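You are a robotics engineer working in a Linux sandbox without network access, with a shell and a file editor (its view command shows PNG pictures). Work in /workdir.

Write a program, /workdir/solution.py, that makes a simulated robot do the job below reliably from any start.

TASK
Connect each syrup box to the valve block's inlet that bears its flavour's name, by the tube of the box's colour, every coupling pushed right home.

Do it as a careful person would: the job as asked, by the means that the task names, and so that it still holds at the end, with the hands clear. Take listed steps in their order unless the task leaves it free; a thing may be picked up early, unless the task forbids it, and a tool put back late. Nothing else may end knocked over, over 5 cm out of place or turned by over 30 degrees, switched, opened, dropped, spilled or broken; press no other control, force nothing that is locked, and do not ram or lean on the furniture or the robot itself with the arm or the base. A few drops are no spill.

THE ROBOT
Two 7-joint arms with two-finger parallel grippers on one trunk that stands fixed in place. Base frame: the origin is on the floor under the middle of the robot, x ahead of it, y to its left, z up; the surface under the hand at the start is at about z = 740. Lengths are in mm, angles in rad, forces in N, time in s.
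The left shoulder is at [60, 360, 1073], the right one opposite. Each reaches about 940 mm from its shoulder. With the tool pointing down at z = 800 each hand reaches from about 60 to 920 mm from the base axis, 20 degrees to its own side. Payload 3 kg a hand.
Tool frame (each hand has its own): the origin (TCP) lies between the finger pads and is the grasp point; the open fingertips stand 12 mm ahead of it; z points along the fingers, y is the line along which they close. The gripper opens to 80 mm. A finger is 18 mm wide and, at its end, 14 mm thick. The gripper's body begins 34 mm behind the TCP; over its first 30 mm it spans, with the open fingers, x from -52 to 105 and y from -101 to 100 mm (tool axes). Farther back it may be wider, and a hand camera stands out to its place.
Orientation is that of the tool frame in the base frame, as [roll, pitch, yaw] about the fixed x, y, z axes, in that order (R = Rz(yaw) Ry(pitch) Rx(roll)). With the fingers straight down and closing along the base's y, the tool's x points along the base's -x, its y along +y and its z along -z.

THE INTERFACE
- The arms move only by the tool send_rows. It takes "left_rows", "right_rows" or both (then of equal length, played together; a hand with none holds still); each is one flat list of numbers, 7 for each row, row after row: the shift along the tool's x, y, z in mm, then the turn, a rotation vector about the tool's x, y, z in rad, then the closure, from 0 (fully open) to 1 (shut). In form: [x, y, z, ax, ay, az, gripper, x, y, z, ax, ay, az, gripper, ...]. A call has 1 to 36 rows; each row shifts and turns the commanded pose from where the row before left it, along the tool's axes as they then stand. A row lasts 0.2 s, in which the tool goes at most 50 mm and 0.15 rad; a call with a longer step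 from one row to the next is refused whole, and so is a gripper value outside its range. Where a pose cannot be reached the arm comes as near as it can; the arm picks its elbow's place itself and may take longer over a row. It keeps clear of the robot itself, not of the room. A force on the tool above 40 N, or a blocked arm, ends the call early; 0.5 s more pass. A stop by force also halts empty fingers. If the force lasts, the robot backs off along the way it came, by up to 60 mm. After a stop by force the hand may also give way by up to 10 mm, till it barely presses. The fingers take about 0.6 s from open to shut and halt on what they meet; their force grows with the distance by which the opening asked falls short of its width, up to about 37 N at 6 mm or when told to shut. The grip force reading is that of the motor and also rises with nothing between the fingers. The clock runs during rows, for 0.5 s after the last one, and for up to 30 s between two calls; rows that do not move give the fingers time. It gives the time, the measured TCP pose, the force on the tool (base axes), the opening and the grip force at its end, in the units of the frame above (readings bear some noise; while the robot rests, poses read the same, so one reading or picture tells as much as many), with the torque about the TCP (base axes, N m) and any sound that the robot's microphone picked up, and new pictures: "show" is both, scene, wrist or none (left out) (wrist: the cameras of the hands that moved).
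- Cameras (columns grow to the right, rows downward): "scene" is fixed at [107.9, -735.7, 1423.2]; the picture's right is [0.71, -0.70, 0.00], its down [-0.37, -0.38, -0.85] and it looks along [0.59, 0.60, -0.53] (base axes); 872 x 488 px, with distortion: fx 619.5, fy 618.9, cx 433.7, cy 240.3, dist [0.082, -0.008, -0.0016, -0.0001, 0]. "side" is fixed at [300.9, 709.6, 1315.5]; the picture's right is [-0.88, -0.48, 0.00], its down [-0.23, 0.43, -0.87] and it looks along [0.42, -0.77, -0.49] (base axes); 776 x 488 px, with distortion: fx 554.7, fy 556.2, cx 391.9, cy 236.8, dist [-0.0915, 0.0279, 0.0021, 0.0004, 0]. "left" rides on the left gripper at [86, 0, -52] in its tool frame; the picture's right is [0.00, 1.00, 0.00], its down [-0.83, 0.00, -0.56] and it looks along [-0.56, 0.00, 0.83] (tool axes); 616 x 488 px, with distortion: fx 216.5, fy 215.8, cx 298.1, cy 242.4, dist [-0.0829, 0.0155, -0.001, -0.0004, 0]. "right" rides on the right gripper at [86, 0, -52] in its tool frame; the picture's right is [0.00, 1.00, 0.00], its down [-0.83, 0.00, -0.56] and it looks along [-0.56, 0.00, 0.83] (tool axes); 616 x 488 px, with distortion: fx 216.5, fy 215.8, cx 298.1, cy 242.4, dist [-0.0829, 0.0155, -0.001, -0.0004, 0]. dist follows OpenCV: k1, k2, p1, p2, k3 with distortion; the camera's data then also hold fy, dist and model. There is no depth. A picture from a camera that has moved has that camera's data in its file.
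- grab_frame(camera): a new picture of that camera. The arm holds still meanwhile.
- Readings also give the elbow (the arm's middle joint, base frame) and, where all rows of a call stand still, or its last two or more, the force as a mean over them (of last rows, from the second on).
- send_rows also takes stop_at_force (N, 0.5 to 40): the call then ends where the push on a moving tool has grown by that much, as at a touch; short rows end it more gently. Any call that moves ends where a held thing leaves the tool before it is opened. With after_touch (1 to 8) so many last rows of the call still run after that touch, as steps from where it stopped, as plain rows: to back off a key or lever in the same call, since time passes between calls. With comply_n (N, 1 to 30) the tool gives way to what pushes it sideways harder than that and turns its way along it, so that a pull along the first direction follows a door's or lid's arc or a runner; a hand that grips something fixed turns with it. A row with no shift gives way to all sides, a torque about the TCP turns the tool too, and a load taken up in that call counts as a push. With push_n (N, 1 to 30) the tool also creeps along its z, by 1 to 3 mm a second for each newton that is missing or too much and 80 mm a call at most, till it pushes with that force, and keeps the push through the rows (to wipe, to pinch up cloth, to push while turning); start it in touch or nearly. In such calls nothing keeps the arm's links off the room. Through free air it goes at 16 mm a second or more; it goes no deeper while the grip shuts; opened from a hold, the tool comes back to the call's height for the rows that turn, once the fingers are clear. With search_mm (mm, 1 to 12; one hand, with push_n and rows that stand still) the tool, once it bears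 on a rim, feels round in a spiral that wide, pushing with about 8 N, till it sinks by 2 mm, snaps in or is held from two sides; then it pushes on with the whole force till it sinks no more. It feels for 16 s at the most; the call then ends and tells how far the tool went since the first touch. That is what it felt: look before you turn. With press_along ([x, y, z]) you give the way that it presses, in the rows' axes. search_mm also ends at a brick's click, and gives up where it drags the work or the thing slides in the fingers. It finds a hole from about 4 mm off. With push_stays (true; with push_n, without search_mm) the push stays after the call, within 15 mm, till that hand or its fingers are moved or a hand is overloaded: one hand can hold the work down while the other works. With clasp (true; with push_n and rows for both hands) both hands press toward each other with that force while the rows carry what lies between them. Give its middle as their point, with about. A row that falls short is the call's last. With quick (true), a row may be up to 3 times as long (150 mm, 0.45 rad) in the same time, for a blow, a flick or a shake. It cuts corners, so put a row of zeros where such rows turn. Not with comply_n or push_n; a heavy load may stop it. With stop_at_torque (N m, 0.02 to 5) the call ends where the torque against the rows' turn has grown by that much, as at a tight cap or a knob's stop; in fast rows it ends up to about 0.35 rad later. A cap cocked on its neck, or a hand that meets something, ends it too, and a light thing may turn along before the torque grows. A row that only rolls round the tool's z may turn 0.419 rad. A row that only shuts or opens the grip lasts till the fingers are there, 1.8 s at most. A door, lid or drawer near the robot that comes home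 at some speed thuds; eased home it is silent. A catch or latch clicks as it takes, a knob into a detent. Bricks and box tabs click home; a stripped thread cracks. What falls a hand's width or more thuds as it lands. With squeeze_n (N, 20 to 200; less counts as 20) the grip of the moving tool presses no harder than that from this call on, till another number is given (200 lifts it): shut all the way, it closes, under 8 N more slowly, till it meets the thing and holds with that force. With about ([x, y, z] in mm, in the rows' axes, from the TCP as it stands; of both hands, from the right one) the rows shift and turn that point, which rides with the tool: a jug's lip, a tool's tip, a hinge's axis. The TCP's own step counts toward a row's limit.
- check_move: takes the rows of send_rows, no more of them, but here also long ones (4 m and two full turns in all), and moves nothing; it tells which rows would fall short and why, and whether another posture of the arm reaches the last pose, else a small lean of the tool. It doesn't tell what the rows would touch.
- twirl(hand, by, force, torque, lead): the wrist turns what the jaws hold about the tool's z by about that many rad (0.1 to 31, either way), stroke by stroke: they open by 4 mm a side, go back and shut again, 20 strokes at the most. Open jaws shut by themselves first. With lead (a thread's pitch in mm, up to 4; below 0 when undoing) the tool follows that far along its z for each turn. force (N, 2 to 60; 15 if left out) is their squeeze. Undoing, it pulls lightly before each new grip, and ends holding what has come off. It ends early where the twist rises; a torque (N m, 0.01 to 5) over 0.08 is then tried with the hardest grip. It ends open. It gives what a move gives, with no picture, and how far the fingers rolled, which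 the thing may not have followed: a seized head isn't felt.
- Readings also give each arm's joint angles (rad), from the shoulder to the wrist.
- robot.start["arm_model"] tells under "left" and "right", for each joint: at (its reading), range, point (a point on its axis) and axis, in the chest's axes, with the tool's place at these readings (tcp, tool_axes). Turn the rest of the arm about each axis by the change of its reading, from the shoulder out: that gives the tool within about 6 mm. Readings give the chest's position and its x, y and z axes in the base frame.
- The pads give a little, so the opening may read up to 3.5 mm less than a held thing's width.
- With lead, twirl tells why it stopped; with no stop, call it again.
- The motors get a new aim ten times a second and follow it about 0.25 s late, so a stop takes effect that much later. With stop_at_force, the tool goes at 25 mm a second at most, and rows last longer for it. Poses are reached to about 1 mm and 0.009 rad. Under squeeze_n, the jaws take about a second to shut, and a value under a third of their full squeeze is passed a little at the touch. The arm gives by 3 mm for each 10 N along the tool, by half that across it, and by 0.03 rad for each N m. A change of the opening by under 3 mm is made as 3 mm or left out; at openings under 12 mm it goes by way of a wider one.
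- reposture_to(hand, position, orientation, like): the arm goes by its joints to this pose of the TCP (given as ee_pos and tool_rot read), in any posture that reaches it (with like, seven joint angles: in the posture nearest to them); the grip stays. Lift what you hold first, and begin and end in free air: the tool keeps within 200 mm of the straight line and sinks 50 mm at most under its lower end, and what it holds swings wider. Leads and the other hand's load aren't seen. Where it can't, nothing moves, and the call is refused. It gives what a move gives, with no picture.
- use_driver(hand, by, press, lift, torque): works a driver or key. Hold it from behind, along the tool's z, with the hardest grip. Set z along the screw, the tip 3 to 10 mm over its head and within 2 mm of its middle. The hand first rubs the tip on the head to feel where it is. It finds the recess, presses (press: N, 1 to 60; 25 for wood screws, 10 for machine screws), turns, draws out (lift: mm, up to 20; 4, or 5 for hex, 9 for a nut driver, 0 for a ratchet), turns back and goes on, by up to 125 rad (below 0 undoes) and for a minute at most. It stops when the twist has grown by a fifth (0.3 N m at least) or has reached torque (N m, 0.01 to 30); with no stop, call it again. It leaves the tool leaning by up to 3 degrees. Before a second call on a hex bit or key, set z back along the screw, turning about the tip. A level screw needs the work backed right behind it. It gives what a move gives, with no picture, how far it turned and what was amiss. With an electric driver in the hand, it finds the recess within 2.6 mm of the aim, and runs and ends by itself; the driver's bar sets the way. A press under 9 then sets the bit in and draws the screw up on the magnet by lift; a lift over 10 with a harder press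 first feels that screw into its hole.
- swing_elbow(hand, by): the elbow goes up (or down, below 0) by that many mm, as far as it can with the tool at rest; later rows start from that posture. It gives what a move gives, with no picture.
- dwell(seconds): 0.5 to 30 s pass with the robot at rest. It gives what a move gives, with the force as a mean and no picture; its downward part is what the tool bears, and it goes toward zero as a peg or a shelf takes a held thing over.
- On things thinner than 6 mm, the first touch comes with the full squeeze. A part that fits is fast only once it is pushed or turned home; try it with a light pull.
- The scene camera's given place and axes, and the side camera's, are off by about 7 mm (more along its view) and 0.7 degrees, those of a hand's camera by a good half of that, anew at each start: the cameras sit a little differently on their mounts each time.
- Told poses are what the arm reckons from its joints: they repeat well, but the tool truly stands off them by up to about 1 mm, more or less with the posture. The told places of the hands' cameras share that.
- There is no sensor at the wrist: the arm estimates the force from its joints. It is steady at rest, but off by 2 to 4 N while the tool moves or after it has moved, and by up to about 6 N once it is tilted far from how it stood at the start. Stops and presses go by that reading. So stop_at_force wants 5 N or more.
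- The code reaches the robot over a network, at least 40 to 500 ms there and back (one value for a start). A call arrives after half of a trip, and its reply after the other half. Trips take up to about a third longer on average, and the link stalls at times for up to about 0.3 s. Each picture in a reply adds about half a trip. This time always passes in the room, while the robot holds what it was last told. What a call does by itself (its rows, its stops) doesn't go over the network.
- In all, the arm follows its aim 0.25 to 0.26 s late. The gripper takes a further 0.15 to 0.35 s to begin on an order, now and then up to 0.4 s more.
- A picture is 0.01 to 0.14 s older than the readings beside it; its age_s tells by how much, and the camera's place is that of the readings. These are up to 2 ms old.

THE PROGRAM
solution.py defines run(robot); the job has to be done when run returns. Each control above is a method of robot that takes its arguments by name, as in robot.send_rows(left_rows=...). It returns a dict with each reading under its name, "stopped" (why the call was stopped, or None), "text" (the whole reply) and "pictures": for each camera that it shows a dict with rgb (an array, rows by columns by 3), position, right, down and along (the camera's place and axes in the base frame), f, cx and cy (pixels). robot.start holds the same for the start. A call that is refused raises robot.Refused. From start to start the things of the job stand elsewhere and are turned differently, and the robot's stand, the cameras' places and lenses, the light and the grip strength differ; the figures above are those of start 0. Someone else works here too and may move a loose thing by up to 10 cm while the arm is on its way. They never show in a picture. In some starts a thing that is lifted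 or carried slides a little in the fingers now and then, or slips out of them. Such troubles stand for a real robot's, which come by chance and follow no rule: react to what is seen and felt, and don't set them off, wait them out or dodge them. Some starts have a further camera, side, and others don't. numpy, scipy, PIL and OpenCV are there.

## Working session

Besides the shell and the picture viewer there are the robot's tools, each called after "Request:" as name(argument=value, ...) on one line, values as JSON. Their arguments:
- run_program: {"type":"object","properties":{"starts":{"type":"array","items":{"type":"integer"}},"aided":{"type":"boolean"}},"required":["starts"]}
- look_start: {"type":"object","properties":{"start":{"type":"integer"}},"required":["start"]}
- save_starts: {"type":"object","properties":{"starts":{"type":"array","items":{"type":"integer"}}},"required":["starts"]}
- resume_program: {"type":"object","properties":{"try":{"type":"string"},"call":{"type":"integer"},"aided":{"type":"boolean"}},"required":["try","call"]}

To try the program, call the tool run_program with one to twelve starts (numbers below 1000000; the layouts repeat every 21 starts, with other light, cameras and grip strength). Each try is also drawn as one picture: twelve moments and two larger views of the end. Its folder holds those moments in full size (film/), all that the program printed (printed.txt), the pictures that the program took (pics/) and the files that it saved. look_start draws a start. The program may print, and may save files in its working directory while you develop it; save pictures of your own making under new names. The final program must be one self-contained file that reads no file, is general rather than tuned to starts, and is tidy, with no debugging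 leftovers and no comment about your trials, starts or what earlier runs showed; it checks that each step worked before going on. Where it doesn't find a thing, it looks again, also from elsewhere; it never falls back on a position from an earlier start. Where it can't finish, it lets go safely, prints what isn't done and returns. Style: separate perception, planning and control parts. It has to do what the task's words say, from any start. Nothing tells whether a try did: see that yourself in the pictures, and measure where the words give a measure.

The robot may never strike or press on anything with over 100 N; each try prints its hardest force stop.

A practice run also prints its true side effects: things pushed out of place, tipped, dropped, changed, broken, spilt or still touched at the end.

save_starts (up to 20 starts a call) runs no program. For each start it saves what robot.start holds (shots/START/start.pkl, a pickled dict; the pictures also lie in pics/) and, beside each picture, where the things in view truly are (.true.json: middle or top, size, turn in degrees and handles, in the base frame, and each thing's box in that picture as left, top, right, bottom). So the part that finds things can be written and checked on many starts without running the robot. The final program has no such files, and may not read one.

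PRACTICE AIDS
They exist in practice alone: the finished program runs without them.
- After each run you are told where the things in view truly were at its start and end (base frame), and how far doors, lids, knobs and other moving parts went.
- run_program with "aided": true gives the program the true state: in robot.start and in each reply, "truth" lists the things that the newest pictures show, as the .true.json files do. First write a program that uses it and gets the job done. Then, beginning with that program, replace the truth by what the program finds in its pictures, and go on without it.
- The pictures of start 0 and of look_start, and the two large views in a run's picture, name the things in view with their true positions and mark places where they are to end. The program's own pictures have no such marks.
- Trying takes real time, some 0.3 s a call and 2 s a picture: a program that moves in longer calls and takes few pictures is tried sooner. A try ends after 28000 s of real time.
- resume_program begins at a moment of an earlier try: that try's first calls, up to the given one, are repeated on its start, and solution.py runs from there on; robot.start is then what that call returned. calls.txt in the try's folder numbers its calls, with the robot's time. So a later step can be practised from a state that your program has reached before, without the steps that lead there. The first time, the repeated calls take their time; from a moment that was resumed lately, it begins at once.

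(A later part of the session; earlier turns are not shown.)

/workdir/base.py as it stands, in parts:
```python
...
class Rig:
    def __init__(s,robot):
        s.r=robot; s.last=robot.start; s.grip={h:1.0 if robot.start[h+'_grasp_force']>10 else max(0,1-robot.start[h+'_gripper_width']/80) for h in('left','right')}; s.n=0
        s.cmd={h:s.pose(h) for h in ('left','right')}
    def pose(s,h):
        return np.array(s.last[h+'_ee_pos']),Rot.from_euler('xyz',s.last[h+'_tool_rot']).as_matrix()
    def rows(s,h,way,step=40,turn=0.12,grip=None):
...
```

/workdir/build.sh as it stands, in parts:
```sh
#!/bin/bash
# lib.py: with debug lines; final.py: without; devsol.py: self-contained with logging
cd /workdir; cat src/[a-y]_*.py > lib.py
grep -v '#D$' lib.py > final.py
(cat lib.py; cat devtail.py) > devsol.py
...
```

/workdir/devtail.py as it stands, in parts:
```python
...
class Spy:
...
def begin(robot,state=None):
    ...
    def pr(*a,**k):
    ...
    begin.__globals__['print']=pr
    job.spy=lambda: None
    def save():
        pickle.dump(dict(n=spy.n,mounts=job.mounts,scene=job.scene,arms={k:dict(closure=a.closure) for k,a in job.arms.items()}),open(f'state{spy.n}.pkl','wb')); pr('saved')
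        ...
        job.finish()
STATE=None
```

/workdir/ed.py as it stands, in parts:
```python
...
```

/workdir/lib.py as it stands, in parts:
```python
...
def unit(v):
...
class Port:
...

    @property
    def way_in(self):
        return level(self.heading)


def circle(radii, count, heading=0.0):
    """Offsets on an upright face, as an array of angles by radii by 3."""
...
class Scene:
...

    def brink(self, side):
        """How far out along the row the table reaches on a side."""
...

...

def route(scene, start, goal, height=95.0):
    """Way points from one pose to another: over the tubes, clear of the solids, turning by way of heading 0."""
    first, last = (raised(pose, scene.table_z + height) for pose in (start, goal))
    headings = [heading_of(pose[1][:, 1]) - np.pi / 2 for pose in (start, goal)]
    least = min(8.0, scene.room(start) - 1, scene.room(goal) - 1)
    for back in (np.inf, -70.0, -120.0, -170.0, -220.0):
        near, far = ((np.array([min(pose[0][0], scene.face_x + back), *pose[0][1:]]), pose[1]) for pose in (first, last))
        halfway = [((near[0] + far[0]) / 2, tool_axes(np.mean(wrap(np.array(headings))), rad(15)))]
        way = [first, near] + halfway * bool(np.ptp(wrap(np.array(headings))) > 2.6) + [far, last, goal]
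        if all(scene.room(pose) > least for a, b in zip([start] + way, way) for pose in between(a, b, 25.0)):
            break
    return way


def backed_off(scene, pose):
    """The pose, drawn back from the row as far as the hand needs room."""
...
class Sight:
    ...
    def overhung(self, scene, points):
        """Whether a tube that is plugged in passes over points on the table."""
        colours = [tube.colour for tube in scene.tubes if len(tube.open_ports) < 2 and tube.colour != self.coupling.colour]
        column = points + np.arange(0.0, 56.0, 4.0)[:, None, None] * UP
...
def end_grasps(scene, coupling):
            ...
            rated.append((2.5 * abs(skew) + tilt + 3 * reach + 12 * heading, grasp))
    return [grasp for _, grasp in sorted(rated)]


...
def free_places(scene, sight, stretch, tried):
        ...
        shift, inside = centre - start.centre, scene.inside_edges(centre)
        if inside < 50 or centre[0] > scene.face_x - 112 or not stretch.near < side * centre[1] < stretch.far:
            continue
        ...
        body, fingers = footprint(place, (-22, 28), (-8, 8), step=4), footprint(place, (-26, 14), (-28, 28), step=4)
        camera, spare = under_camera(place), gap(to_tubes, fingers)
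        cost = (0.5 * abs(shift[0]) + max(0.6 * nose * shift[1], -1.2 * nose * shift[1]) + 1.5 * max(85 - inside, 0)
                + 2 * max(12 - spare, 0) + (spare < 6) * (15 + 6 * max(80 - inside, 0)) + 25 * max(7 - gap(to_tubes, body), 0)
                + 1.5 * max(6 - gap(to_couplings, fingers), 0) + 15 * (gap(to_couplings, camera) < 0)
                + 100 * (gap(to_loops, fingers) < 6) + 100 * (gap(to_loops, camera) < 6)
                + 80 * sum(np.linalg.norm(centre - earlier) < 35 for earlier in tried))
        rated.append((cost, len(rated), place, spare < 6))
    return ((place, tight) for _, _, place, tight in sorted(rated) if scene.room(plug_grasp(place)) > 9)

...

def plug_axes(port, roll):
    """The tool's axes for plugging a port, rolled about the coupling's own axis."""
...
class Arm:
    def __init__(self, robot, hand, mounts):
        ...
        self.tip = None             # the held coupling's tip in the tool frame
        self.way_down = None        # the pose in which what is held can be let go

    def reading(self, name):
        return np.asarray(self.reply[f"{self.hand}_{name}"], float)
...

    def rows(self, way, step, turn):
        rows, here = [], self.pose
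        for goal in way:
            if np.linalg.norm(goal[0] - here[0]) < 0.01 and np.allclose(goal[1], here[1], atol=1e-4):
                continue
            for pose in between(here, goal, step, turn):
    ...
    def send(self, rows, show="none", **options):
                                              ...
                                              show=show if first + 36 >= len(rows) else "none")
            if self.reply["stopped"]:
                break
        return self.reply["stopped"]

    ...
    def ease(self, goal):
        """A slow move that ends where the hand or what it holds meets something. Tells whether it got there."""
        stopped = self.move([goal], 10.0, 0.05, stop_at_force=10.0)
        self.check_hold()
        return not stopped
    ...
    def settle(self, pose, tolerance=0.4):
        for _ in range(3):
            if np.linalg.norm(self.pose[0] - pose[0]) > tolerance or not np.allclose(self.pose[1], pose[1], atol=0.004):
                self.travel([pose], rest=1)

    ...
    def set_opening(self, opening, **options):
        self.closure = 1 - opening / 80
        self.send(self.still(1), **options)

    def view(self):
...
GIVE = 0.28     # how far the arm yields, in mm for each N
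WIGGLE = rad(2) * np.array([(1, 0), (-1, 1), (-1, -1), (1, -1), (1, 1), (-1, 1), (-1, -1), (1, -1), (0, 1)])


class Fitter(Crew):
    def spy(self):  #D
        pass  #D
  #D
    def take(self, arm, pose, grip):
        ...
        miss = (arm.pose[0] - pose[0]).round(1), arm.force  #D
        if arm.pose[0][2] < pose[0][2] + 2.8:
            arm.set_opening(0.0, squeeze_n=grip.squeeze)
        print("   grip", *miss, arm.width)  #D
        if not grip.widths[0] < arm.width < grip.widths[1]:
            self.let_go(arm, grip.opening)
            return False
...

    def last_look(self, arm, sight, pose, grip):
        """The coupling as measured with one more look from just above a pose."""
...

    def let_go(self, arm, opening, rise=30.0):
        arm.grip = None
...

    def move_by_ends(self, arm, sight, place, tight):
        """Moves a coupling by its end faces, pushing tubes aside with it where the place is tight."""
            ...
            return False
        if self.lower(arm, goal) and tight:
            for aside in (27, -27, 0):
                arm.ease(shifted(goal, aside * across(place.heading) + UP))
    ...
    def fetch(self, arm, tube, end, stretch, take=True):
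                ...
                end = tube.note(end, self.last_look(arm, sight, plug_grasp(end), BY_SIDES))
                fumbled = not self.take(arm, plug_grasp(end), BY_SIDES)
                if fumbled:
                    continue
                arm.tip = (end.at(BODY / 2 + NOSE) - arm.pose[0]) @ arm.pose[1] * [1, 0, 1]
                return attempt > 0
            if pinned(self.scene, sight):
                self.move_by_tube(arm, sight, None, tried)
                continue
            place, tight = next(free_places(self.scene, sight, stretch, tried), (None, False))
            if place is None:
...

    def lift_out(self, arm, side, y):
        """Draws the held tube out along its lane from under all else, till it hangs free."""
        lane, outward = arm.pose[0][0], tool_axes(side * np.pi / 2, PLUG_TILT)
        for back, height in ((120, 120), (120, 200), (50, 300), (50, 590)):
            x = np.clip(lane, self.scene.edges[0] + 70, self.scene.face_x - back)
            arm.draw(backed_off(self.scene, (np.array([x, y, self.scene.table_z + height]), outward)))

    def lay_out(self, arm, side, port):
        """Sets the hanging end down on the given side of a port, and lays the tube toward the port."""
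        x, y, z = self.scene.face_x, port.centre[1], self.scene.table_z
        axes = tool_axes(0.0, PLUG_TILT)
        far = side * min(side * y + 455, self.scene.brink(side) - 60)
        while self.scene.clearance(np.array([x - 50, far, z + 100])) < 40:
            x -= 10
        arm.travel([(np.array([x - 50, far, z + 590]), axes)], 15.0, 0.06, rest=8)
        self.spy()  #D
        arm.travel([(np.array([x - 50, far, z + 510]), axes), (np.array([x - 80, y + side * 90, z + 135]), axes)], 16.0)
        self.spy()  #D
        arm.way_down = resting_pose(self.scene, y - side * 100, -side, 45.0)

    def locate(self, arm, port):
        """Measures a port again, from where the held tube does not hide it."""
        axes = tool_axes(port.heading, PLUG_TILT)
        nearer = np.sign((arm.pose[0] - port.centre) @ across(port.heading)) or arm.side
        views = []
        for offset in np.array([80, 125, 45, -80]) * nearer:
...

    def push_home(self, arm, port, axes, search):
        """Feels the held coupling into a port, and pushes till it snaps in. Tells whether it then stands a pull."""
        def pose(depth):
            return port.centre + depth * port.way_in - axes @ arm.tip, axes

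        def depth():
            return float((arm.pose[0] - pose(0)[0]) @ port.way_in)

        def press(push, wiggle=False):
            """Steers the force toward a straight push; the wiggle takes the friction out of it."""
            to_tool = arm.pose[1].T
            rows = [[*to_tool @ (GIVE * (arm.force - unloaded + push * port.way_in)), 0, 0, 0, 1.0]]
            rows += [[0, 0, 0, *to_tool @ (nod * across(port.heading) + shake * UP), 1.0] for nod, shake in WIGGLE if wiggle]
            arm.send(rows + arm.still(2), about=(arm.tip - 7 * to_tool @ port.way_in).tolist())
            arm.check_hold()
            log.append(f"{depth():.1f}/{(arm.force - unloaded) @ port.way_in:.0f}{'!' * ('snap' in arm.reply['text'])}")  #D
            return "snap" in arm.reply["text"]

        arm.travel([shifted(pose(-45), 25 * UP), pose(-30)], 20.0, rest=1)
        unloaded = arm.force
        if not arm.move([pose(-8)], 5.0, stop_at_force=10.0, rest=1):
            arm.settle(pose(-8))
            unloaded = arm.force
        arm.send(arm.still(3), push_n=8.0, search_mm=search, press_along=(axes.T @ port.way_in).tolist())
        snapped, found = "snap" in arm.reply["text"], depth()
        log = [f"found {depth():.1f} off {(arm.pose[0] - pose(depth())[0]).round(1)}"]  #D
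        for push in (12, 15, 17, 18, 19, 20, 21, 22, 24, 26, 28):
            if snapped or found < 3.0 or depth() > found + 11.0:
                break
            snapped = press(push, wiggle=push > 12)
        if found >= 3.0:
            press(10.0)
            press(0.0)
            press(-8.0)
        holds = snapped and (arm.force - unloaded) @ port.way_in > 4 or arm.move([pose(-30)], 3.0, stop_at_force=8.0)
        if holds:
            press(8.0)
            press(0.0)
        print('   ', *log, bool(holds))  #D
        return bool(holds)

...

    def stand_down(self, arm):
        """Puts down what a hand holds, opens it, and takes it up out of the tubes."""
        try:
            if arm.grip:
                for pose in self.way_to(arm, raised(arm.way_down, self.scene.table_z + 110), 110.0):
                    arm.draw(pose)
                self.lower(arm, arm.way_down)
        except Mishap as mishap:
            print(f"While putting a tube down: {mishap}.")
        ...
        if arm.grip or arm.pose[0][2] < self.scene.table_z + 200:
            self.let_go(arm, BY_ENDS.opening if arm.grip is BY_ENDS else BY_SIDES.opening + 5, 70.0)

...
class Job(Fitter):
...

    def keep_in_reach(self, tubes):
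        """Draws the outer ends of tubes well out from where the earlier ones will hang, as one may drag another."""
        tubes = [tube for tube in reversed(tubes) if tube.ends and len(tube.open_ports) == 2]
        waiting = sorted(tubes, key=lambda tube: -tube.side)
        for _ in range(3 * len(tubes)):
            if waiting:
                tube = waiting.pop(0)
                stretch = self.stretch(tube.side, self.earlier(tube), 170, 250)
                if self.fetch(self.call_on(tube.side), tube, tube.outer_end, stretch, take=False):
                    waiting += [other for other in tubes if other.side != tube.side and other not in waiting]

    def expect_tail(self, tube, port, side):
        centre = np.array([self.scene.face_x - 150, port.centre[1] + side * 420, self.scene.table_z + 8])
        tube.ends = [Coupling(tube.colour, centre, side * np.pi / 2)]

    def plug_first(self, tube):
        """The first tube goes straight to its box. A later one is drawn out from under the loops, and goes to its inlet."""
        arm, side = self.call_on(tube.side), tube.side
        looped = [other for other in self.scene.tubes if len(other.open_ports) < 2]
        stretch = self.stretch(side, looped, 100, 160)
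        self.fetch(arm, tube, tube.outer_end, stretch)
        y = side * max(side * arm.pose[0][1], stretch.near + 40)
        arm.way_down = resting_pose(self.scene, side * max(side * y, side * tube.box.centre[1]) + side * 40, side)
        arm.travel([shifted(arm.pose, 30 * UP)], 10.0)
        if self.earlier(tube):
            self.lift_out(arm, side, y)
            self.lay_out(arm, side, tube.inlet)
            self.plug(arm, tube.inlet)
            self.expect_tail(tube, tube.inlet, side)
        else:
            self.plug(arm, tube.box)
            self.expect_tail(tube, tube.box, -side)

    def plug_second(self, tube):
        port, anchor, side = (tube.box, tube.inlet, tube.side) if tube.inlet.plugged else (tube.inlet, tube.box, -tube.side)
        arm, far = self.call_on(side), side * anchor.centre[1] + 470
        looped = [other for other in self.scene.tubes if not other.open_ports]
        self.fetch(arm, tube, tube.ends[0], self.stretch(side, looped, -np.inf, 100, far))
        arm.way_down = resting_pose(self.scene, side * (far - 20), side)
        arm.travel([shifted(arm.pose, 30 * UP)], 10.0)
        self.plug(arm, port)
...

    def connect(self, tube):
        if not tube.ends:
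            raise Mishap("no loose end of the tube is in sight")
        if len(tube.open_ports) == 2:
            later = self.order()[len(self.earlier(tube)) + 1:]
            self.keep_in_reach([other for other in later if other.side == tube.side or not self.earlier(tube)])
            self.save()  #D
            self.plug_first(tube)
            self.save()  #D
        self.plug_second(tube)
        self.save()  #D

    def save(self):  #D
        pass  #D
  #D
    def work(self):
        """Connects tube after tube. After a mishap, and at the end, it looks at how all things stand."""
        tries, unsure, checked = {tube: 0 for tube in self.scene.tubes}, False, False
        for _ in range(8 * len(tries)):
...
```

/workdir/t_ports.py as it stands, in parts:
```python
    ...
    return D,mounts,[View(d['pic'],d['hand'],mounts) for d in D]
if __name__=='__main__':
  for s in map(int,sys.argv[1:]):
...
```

View /workdir/view/a.jpg

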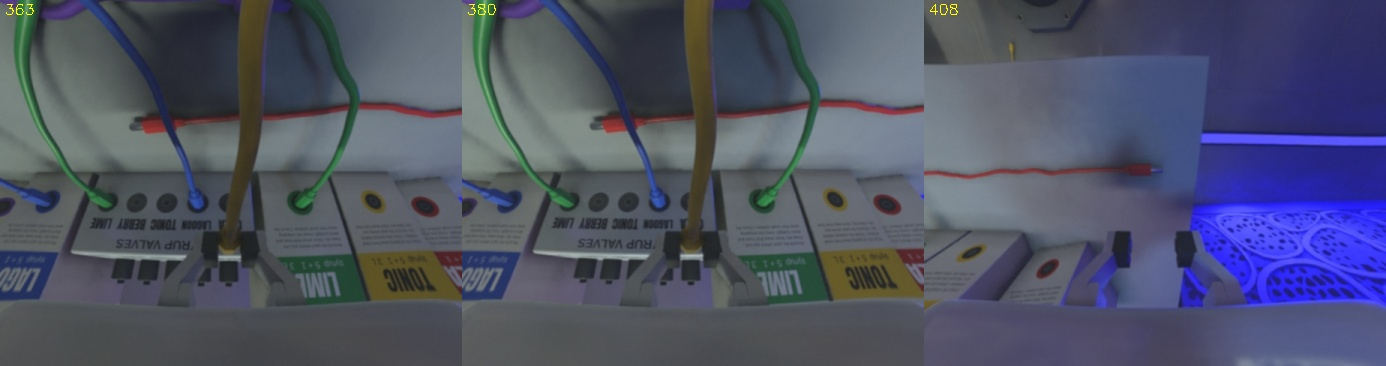

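```bash
cd /workdir; python3 - <<'E'
from ed import *
# route
cut('f_scene','def route(','def backed_off','''def route(scene, start, goal, height=95.0):
    """Way points from one pose to another: over the tubes, clear of the solids, turning by way of heading 0."""
    first, last = (raised(pose, scene.table_z + height) for pose in (start, goal))
    headings = wrap(np.array([heading_of(pose[1][:, 1]) - np.pi / 2 for pose in (start, goal)]))
    for back in (np.inf, -70.0, -120.0, -170.0, -220.0):
        near, far = ((np.array([min(pose[0][0], scene.face_x + back), *pose[0][1:]]), pose[1]) for pose in (first, last))
        halfway = [((near[0] + far[0]) / 2, tool_axes(headings.mean(), rad(15)))]
        crossing = [near] + halfway * bool(np.ptp(headings) > 2.6) + [far]
        if all(scene.room(pose) > 8 for a, b in zip(crossing, crossing[1:]) for pose in [a] + between(a, b, 25.0)):
            break
    return [first, *crossing, last, goal]


''')
# places
sub('g_grasps','if inside < 50 or centre[0] > scene.face_x - 112 or not','if inside < 50 or centre[0] > scene.face_x - 60 or not')
sub('g_grasps','''        camera, spare = under_camera(place), gap(to_tubes, fingers)
''','''        camera, spare = under_camera(place), gap(to_tubes, fingers)
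        trail = centre - np.outer(np.arange(0.0, max(np.linalg.norm(shift) - 40, 1), 3.0), unit(shift + 1e-6))
''')
sub('g_grasps','''                + 80 * sum(np.linalg''','''                + 60 * (gap(to_tubes, trail) < 2) + 80 * sum(np.linalg''')
sub('g_grasps','''if scene.room(plug_grasp(place)) > 9)''','''
            if scene.room(plug_grasp(place)) > 9 and scene.room(end_grasp(place, -nose * np.pi / 2)) > 9)''')
sub('g_grasps','''sorted(rated) \n''','''sorted(rated)\n''')
cut('g_grasps','def plug_axes(',None,'''def plug_pose(port, tip, axes, depth):
    """The tool's pose that has the held coupling's tip at a depth in a port."""
    return port.centre + depth * port.way_in - axes @ tip, axes


def plug_axes(scene, port, tip):
    """The tool's axes for plugging a port, rolled about the coupling so that the hand has room; the best first."""
    rated = []
    for roll in range(-42, 43, 6):
        axes = Rotation.from_rotvec(rad(roll) * port.way_in).as_matrix() @ tool_axes(port.heading, PLUG_TILT)
        points = plug_pose(port, tip, axes, NOSE)[0] + HAND @ axes.T
        room = min(scene.clearance(points).min(), points[:, 2].min() - scene.table_z)
        rated.append((abs(roll) + 8 * max(4 - room, 0), roll, axes))
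    print("   rolls", [(round(cost), roll) for cost, roll, _ in sorted(rated)[:3]])  #D
    return [axes for _, _, axes in sorted(rated)]
''')
# arm
sub('h_arm','''        self.way_down = None        # the pose in which what is held can be let go
''','''        self.way_down = None        # the pose in which what is held can be let go
        self.heard_snap = False
''')
sub('h_arm','''            if self.reply["stopped"]:
                break
''','''            self.heard_snap |= "snap" in self.reply["text"]
            if self.reply["stopped"]:
                break
''')
sub('h_arm','''        stopped = self.move([goal], 10.0, 0.05, stop_at_force=10.0)
''','''        stopped = not self.is_at(goal, 1.5, 0.015) and self.move([goal], 10.0, 0.05, stop_at_force=10.0)
''')
sub('h_arm','''            if np.linalg.norm(self.pose[0] - pose[0]) > tolerance or not np.allclose(self.pose[1], pose[1], atol=0.004):
''','''            if not self.is_at(pose, tolerance, 0.004):
''')
sub('h_arm','''            if np.linalg.norm(goal[0] - here[0]) < 0.01 and np.allclose(goal[1], here[1], atol=1e-4):
''','''            if np.linalg.norm(goal[0] - here[0]) < 0.01 and np.allclose(goal[1], here[1], atol=1e-4):
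''')
sub('h_arm','''    def rows(self, way''','''    def is_at(self, pose, distance, angle):
        return np.linalg.norm(self.pose[0] - pose[0]) < distance and np.allclose(self.pose[1], pose[1], atol=angle)

    def rows(self, way''')
sub('h_arm','''        self.send(self.still(1), **options)
''','''        return self.send(self.still(1), **options)
''')
# hands
cut('j_hands','WIGGLE = ','\n\n\nclass Fitter','TWIST = rad(2.2) * np.array([1, 1, -1, -1, -1, -1, 1, 1])')
sub('j_hands','''    def spy(self):  #D''','''    def spy(self, *args):  #D''')
sub('j_hands','''        if arm.pose[0][2] < pose[0][2] + 2.8:
            arm.set_opening(0.0, squeeze_n=grip.squeeze)
        print("   grip", *miss, arm.width)  #D
        if not grip.widths[0] < arm.width < grip.widths[1]:
''','''        shut = arm.pose[0][2] < pose[0][2] + 2.8 and not arm.set_opening(0.0, squeeze_n=grip.squeeze)
        print("   grip", *miss, arm.width)  #D
        if not (shut and grip.widths[0] < arm.width < grip.widths[1]):
''')
sub('j_hands','''    def last_look(self''','''    def take_to_plug(self, arm, coupling):
        if not self.take(arm, plug_grasp(coupling), BY_SIDES):
            return False
        arm.tip = (coupling.at(BODY / 2 + NOSE) - arm.pose[0]) @ arm.pose[1] * [1, 0, 1]
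        return True

    def last_look(self''')
cut('j_hands','    def let_go(','    def move_by_ends','''    def let_go(self, arm, opening, retreat=30 * UP):
        arm.grip = None
        arm.set_opening(opening)
        arm.move([shifted(arm.pose, retreat)], 8.0, stop_at_force=12.0)

    def lower(self, arm, pose, height=90.0):
        """Carries what is held over the other tubes to a place on the table. Tells if it got down there."""
        for point in self.way_to(arm, raised(pose, self.scene.table_z + height), height):
            arm.draw(point)
        arm.move([shifted(pose, 0.5 * UP)], 5.0, stop_at_force=8.0)
        arm.check_hold()
        return arm.pose[0][2] < pose[0][2] + 3

''')
sub('j_hands','''        if self.lower(arm, goal) and tight:
''','''        in_lane = abs(place.centre[0] - coupling.centre[0]) < 0.25 * abs(place.centre[1] - coupling.centre[1])
        if self.lower(arm, goal, 50.0 if in_lane and not self.scene.looped else 90.0) and tight:
''')
sub('j_hands','''                fumbled = not self.take(arm, plug_grasp(end), BY_SIDES)
                if fumbled:
                    continue
                arm.tip = (end.at(BODY / 2 + NOSE) - arm.pose[0]) @ arm.pose[1] * [1, 0, 1]
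                return attempt > 0
''','''                if self.take_to_plug(arm, end):
                    return attempt > 0
                fumbled = True
                continue
''')
sub('j_hands','''            place, tight = next(free_places''','''            if stretch.near - stretch.side * end.centre[1] > 120:
                ahead = np.array([self.scene.face_x - 130, stretch.side * stretch.near, self.scene.table_z])
                sight.views += [self.look_on(arm, pose) for pose in close_looks(self.scene, ahead)[::-2 * stretch.side]]
            place, tight = next(free_places''')
cut('j_hands','    def lift_out(','    def locate','''    def lift_out(self, arm, side, y):
        """Draws the held tube out along its lane from under all else, till it hangs free."""
        lane, outward = max(arm.pose[0][0], self.scene.edges[0] + 70), tool_axes(side * np.pi / 2, PLUG_TILT)
        for x, height in ((lane, 110), (lane, 260), (self.scene.face_x - 90, 600)):
            for pose in self.way_to(arm, backed_off(self.scene, (np.array([x, y, self.scene.table_z + height]), outward)), 0.0):
                arm.draw(pose)

    def lay_out(self, arm, side, port, lane):
        """Turns the hanging tube about, sets its end down to one side of a port, and lays it taut toward the port."""
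        foot = side * min(side * port.centre[1] + 480, self.scene.brink(side) - 70)
        lane, inward = np.clip(lane, self.scene.face_x - 150, self.scene.face_x - 125), tool_axes(-side * np.pi / 2, PLUG_TILT)
        arc = [backed_off(self.scene, (np.array([lane, foot - side * short, self.scene.table_z + height]), inward))
               for short, height in ((100, 600), (150, 470), (330, 370), (450, 220), (470, 135))]
        arm.travel([(arc[0][0] + [60, 0, 0], tool_axes(0.0, PLUG_TILT)), arc[0]], 15.0, 0.06, rest=8)
        self.spy(arm)  #D
        arm.travel(arc[1:], 16.0)
        self.spy(arm)  #D
        arm.way_down = resting_pose(self.scene, arc[-1][0][1] - side * 30, -side, 45.0)

''')
sub('j_hands','''        nearer = np.sign((arm.pose[0] - port.centre) @ across(port.heading)) or arm.side
''','''        nearer = np.sign((arm.pose[0] - port.centre) @ across(port.heading)) or arm.side
''')
cut('j_hands','    def push_home(','    def stand_down','''    def push_home(self, arm, port, axes, search):
        """Feels the held coupling into a port and pushes. Tells whether it snapped in; if not, it is drawn back."""
        def pose(depth):
            return plug_pose(port, arm.tip, axes, depth)

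        def depth():
            return float((arm.pose[0] - pose(0)[0]) @ port.way_in)

        def press(push, twist=()):
            """Steers the force toward a straight push; twisting to and fro takes the friction out of it."""
            to_tool = arm.pose[1].T
            rows = [[*to_tool @ (GIVE * (arm.force - unloaded + push * port.way_in)), 0, 0, 0, 1.0]]
            rows += [[0, 0, 0, *to_tool @ (angle * port.way_in), 1.0] for angle in twist]
            arm.send(rows + arm.still(2), about=arm.tip.tolist())
            arm.check_hold()
            log.append(f"{depth():.1f}/{(arm.force - unloaded) @ port.way_in:.0f}{'!' * ('snap' in arm.reply['text'])}")  #D

        arm.travel(self.way_to(arm, shifted(pose(-50), 25 * UP), 0.0) + [pose(-30)], 20.0, 0.08, rest=1)
        unloaded, arm.heard_snap = arm.force, False
        if not arm.move([pose(-8)], 5.0, stop_at_force=10.0, rest=1):
            arm.settle(pose(-8))
            unloaded = arm.force
        arm.send(arm.still(3), push_n=8.0, search_mm=search, press_along=(axes.T @ port.way_in).tolist())
        log = [f"found {depth():.1f} off {(arm.pose[0] - pose(depth())[0]).round(1)}"]  #D
        sag = pose(0)[0][2] - arm.pose[0][2]
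        if depth() > 2 and abs(sag) > 2.5 and not arm.heard_snap:
            arm.move([shifted(arm.pose, sag * UP)], 1.5, stop_at_force=15.0, rest=1)
        for _ in range(3):
            if 2 < depth() < 9 and not arm.heard_snap:
                press(9.0, TWIST)
        found = depth()
        for push in (13, 15, 16, 17, 18, 19, 20, 21, 22):
            if found > 7 and depth() < min(found + 8, NOSE + 7) and not arm.heard_snap:
                press(push, TWIST)
        if arm.heard_snap:
            press(10.0)
            press(0.0)
        else:
            arm.travel([shifted(arm.pose, -(depth() + 30) * port.way_in)], 4.0)
        print('   ', *log, arm.heard_snap)  #D
        return arm.heard_snap

    def plug(self, arm, port):
        for search in (6.0, 11.0):
            if port.on_box or search > 6:
                self.locate(arm, port)
            axes = next((axes for axes in plug_axes(self.scene, port, arm.tip)[:8]
                         if arm.reaches([plug_pose(port, arm.tip, axes, depth) for depth in (-30, NOSE + 12)])), None)
            if axes is None:
                raise Mishap("the port is out of reach")
            if self.push_home(arm, port, axes, search):
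                port.plugged = True
                return self.let_go(arm, BY_SIDES.opening, -50 * axes[:, 2])
        raise Mishap("the coupling did not snap into the port")

    def unplug(self, arm, tube, port):
        if not self.take_to_plug(arm, Coupling(tube.colour, port.centre - BODY / 2 * port.way_in, port.heading)):
            raise Mishap("the plugged coupling could not be grasped")
        port.plugged = False
        arm.way_down = resting_pose(self.scene, tube.side * self.scene.brink(tube.side), tube.side)
        arm.travel([shifted(arm.pose, -45 * port.way_in)], 4.0)

''')
cut('j_hands','''        try:
            if arm.grip:
                for pose in''','        except Mishap as mishap','''        try:
            if arm.grip:
                self.lower(arm, arm.way_down, 110.0)
''')
sub('j_hands','BY_SIDES.opening + 5, 70.0)','BY_SIDES.opening + 5, 70 * UP)')
sub('f_scene','''    def brink(self''','''    @property
    def looped(self):
        """The tubes that are plugged in at one end or both."""
        return [tube for tube in self.tubes if len(tube.open_ports) < 2]

    def brink(self''')
sub('g_grasps','[tube.colour for tube in scene.tubes if len(tube.open_ports) < 2 and tube.colour != self.coupling.colour]','[tube.colour for tube in scene.looped if tube.colour != self.coupling.colour]')
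# job
cut('k_job','    def keep_in_reach','    def plug_second','''    def keep_in_reach(self, tubes):
        """Draws tubes far out along their lanes, off each other and clear of where the loops will hang.

        The tube nearest to an edge goes first. As one may drag another, those of the other side are seen to again.
        """
        tubes = [tube for tube in tubes if tube.ends and len(tube.open_ports) == 2]
        waiting = sorted(tubes, key=lambda tube: min(self.scene.inside_edges(end.centre) for end in tube.ends))
        for _ in range(3 * len(tubes)):
            if waiting:
                tube = waiting.pop(0)
                stretch = Stretch(tube.side, *(self.scene.brink(tube.side) - np.array([170, 95, 60])))
                if self.fetch(self.call_on(tube.side), tube, tube.outer_end, stretch, take=False):
                    waiting += [other for other in tubes if other.side != tube.side and other not in waiting]

    def expect_tail(self, tube, port, side):
        centre = np.array([self.scene.face_x - 140, port.centre[1] + side * 430, self.scene.table_z + 8])
        tube.ends = [Coupling(tube.colour, centre, side * np.pi / 2)]

    def lead_to_inlet(self, arm, tube):
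        """Draws the held tube out from under the loops, lays it over them, and plugs it into its inlet."""
        side, (lane, y, _) = tube.side, arm.pose[0]
        self.lift_out(arm, side, side * max(side * y, self.stretch(side, self.scene.looped, 100, 200).near))
        self.lay_out(arm, side, tube.inlet, lane)
        self.plug(arm, tube.inlet)
        self.spy(arm)  #D
        self.expect_tail(tube, tube.inlet, side)

    def plug_first(self, tube):
        """The first tube goes straight to its box, a later one to its inlet."""
        arm, side = self.call_on(tube.side), tube.side
        self.fetch(arm, tube, tube.outer_end, self.stretch(side, self.scene.looped, 100, 160))
        arm.way_down = resting_pose(self.scene, side * max(side * arm.pose[0][1], side * tube.box.centre[1] + 40), side)
        arm.travel([shifted(arm.pose, 30 * UP)], 10.0)
        if self.earlier(tube):
            self.lead_to_inlet(arm, tube)
        else:
            self.plug(arm, tube.box)
            self.expect_tail(tube, tube.box, -side)

''')
cut('k_job','    def connect','    def save','''    def connect(self, tube):
        """Takes a tube on from the state it is in. One whose loose end is off the table is laid out anew."""
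        if len(tube.open_ports) == 2:
            if not tube.ends:
                raise Mishap("no loose end of the tube is in sight")
            later = self.order()[len(self.earlier(tube)) + 1:]
            self.keep_in_reach([other for other in later if other.side == tube.side or not self.earlier(tube)])
            self.save()  #D
            self.plug_first(tube)
            self.save()  #D
        elif not tube.ends or self.scene.inside_edges(tube.ends[0].centre) < 0:
            arm = self.call_on(tube.side)
            self.unplug(arm, tube, tube.box if tube.box.plugged else tube.inlet)
            self.lead_to_inlet(arm, tube)
        self.plug_second(tube)
        self.save()  #D

''')
s=open('/workdir/devtail.py').read()
s=s.replace("    job.spy=lambda: None\n","""    def peek(arm):
        r=robot.grab_frame(camera='scene'); spy.n+=1; open('shots.txt','a').write(f'{spy.n}\\n')
        pr('    peek',arm.pose[0].round(),' '.join(t['name'][0]+'%d,%d,%d'%(t['centre'][0],t['centre'][1],t['centre'][2]-740) for t in r.get('truth',[]) if 'coupling' in t['name'] and not (abs(t['centre'][2]-792)<3 and t['centre'][0]>740)))
    if PEEK: job.spy=peek
""").replace("STATE=None","PEEK=True\nSTATE=None")
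open('/workdir/devtail.py','w').write(s)
E
./build.sh; python3 - <<'E'
import sys,pickle,glob,time
sys.path.insert(0,'/workdir')
import lib,numpy as np
from lib import *
c=Coupling(0,np.zeros(3),0.0); p=plug_grasp(c); tip=(c.at(31)-p[0])@p[1]
for r in (21,25,34,40,49):
    fs=sorted(glob.glob(f'/workdir/runs/027_start{r}/state*.pkl'),key=lambda f:int(f.split('state')[-1][:-4]))
    s=pickle.load(open(fs[0],'rb'))['scene']; print(r)
    for k in (2,3,1,4,0):
        t=s.tubes[k]
        for port in (t.inlet,t.box):
            if k!=2 and (port.on_box or r==21): print(k,port.on_box,end=''); plug_axes(s,port,tip)
            port.plugged=True
t=time.time(); [s.room(p) for _ in range(100)]; print(time.time()-t,len(HAND))
E
grep -n truth -r /workdir/src_v1 /workdir/dev.py | head
```

```text
21
3 False   rolls [(0, 0), (6, -6), (6, 6)]
3 True   rolls [(0, 0), (6, -6), (6, 6)]
1 False   rolls [(25, 0), (35, 6), (41, -6)]
1 True   rolls [(0, 0), (6, -6), (6, 6)]
4 False   rolls [(25, 0), (40, 6), (41, -6)]
4 True   rolls [(36, 36), (42, 42), (53, 0)]
0 False   rolls [(25, 0), (35, -6), (41, 6)]
0 True   rolls [(36, -36), (42, -42), (77, -30)]
25
3 True   rolls [(0, 0), (6, -6), (6, 6)]
1 True   rolls [(0, 0), (6, -6), (6, 6)]
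4 True   rolls [(0, 0), (6, -6), (6, 6)]
0 True   rolls [(42, -42), (43, -36), (78, -30)]
34
3 True   rolls [(0, 0), (6, -6), (6, 6)]
1 True   rolls [(0, 0), (6, -6), (6, 6)]
4 True   rolls [(42, 42), (69, 36), (96, 30)]
0 True   rolls [(42, -42), (58, -36), (84, -30)]
40
3 True   rolls [(0, 0), (6, -6), (6, 6)]
1 True   rolls [(61, 12), (62, 6), (62, 0)]
4 True   rolls [(0, 0), (6, -6), (6, 6)]
0 True   rolls [(0, 0), (6, -6), (6, 6)]
49
3 True   rolls [(0, 0), (6, -6), (6, 6)]
1 True   rolls [(0, 0), (6, -6), (6, 6)]
4 True   rolls [(0, 0), (6, -6), (6, 6)]
0 True   rolls [(42, -42), (56, -36), (98, -30)]
0.17046642303466797 1394
/workdir/dev.py:34:def truth(spy,word):
/workdir/dev.py:35:    T=spy.grab_frame(camera='scene').get('truth',[])
```

```bash
cd /workdir; cat > mock.py <<'E'
import sys,pickle,glob
sys.path.insert(0,'/workdir')
import lib,numpy as np
from lib import *
np.set_printoptions(precision=1,suppress=True,linewidth=200)
class Robot:
    class Refused(Exception): pass
    def __init__(s):
        s.start=pickle.load(open('shots/0/start.pkl','rb')); s.r={k:v for k,v in s.start.items()}; s.r.update(stopped=None,text='',pictures={}); s.n=0; s.scene=None; s.trace=[]
    def send_rows(s,show=None,about=None,**kw):
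        s.n+=1; s.r=dict(s.r); s.r['text']=''
        for h in SIDE:
            if h+'_rows' in kw:
                p=np.array(s.r[h+'_ee_pos'],float); R=Rotation.from_euler('xyz',s.r[h+'_tool_rot']).as_matrix()
                rows=np.array(kw[h+'_rows']).reshape(-1,7); assert len(rows)<=36
                for row in rows:
                    assert np.linalg.norm(row[:3])<=50 and np.linalg.norm(row[3:6])<=0.15
                    a=np.zeros(3) if about is None else np.array(about)
                    q=p+R@a+R@row[:3]; R=R@Rotation.from_rotvec(row[3:6]).as_matrix(); p=q-R@a
                    s.trace.append(s.scene.room((p,R)))
                if kw.get('search_mm'): p=p+R@np.array(kw['press_along'])*19
                if about is not None: s.r['text']='snap'
                s.r[h+'_ee_pos']=p; s.r[h+'_tool_rot']=Rotation.from_matrix(R).as_euler('xyz'); s.r[h+'_gripper_width']=max(80*(1-row[6]),15)
        return s.r
    def check_move(s,**k): return dict(text='')
    def reposture_to(s,**k): return s.r
if __name__=='__main__':
  for r in (21,25,40):
    fs=sorted(glob.glob(f'/workdir/runs/027_start{r}/state*.pkl'),key=lambda f:int(f.split('state')[-1][:-4]))
    rob=Robot(); job=Job(rob); job.scene=rob.scene=s=pickle.load(open(fs[0],'rb'))['scene']
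    job.locate=lambda a,p:None
    lib.print=lambda *a,**k:None
    for k in (3,1,4,0):
        t=s.tubes[k]; arm=job.call_on(t.side)
        c=Coupling(k,np.array([690,t.side*(s.brink(t.side)-80),748.]),t.side*np.pi/2)
        n=rob.n; rob.trace=[]
        job.take_to_plug(arm,c); job.lead_to_inlet(arm,t); a=min(rob.trace); rob.trace=[]
        job.unplug(arm,t,t.inlet); job.lead_to_inlet(arm,t); b=min(rob.trace);rob.trace=[]
        job.take_to_plug(arm,t.ends[0]); arm.travel([shifted(arm.pose,80*UP)]); job.plug(arm,t.box); job.park(arm); c2=min(rob.trace)
        job.take_to_plug(arm,c); job.stand_down(arm)
        print(r,k,rob.n-n,round(a),round(b),round(c2))
E
python3 mock.py && cp devsol.py solution.py
```

```text
21 3 57 -7 -7 -7
21 1 58 -7 -7 -7
21 4 59 -7 -7 -12
21 0 60 -7 -7 -12
25 3 57 -7 -7 -7
25 1 63 -16 -7 -7
25 4 59 -7 -7 -7
25 0 63 -16 -7 -13
40 3 57 -7 -7 -7
40 1 61 -16 -7 -12
40 4 58 -7 -7 -7
40 0 62 -16 -7 -7
```

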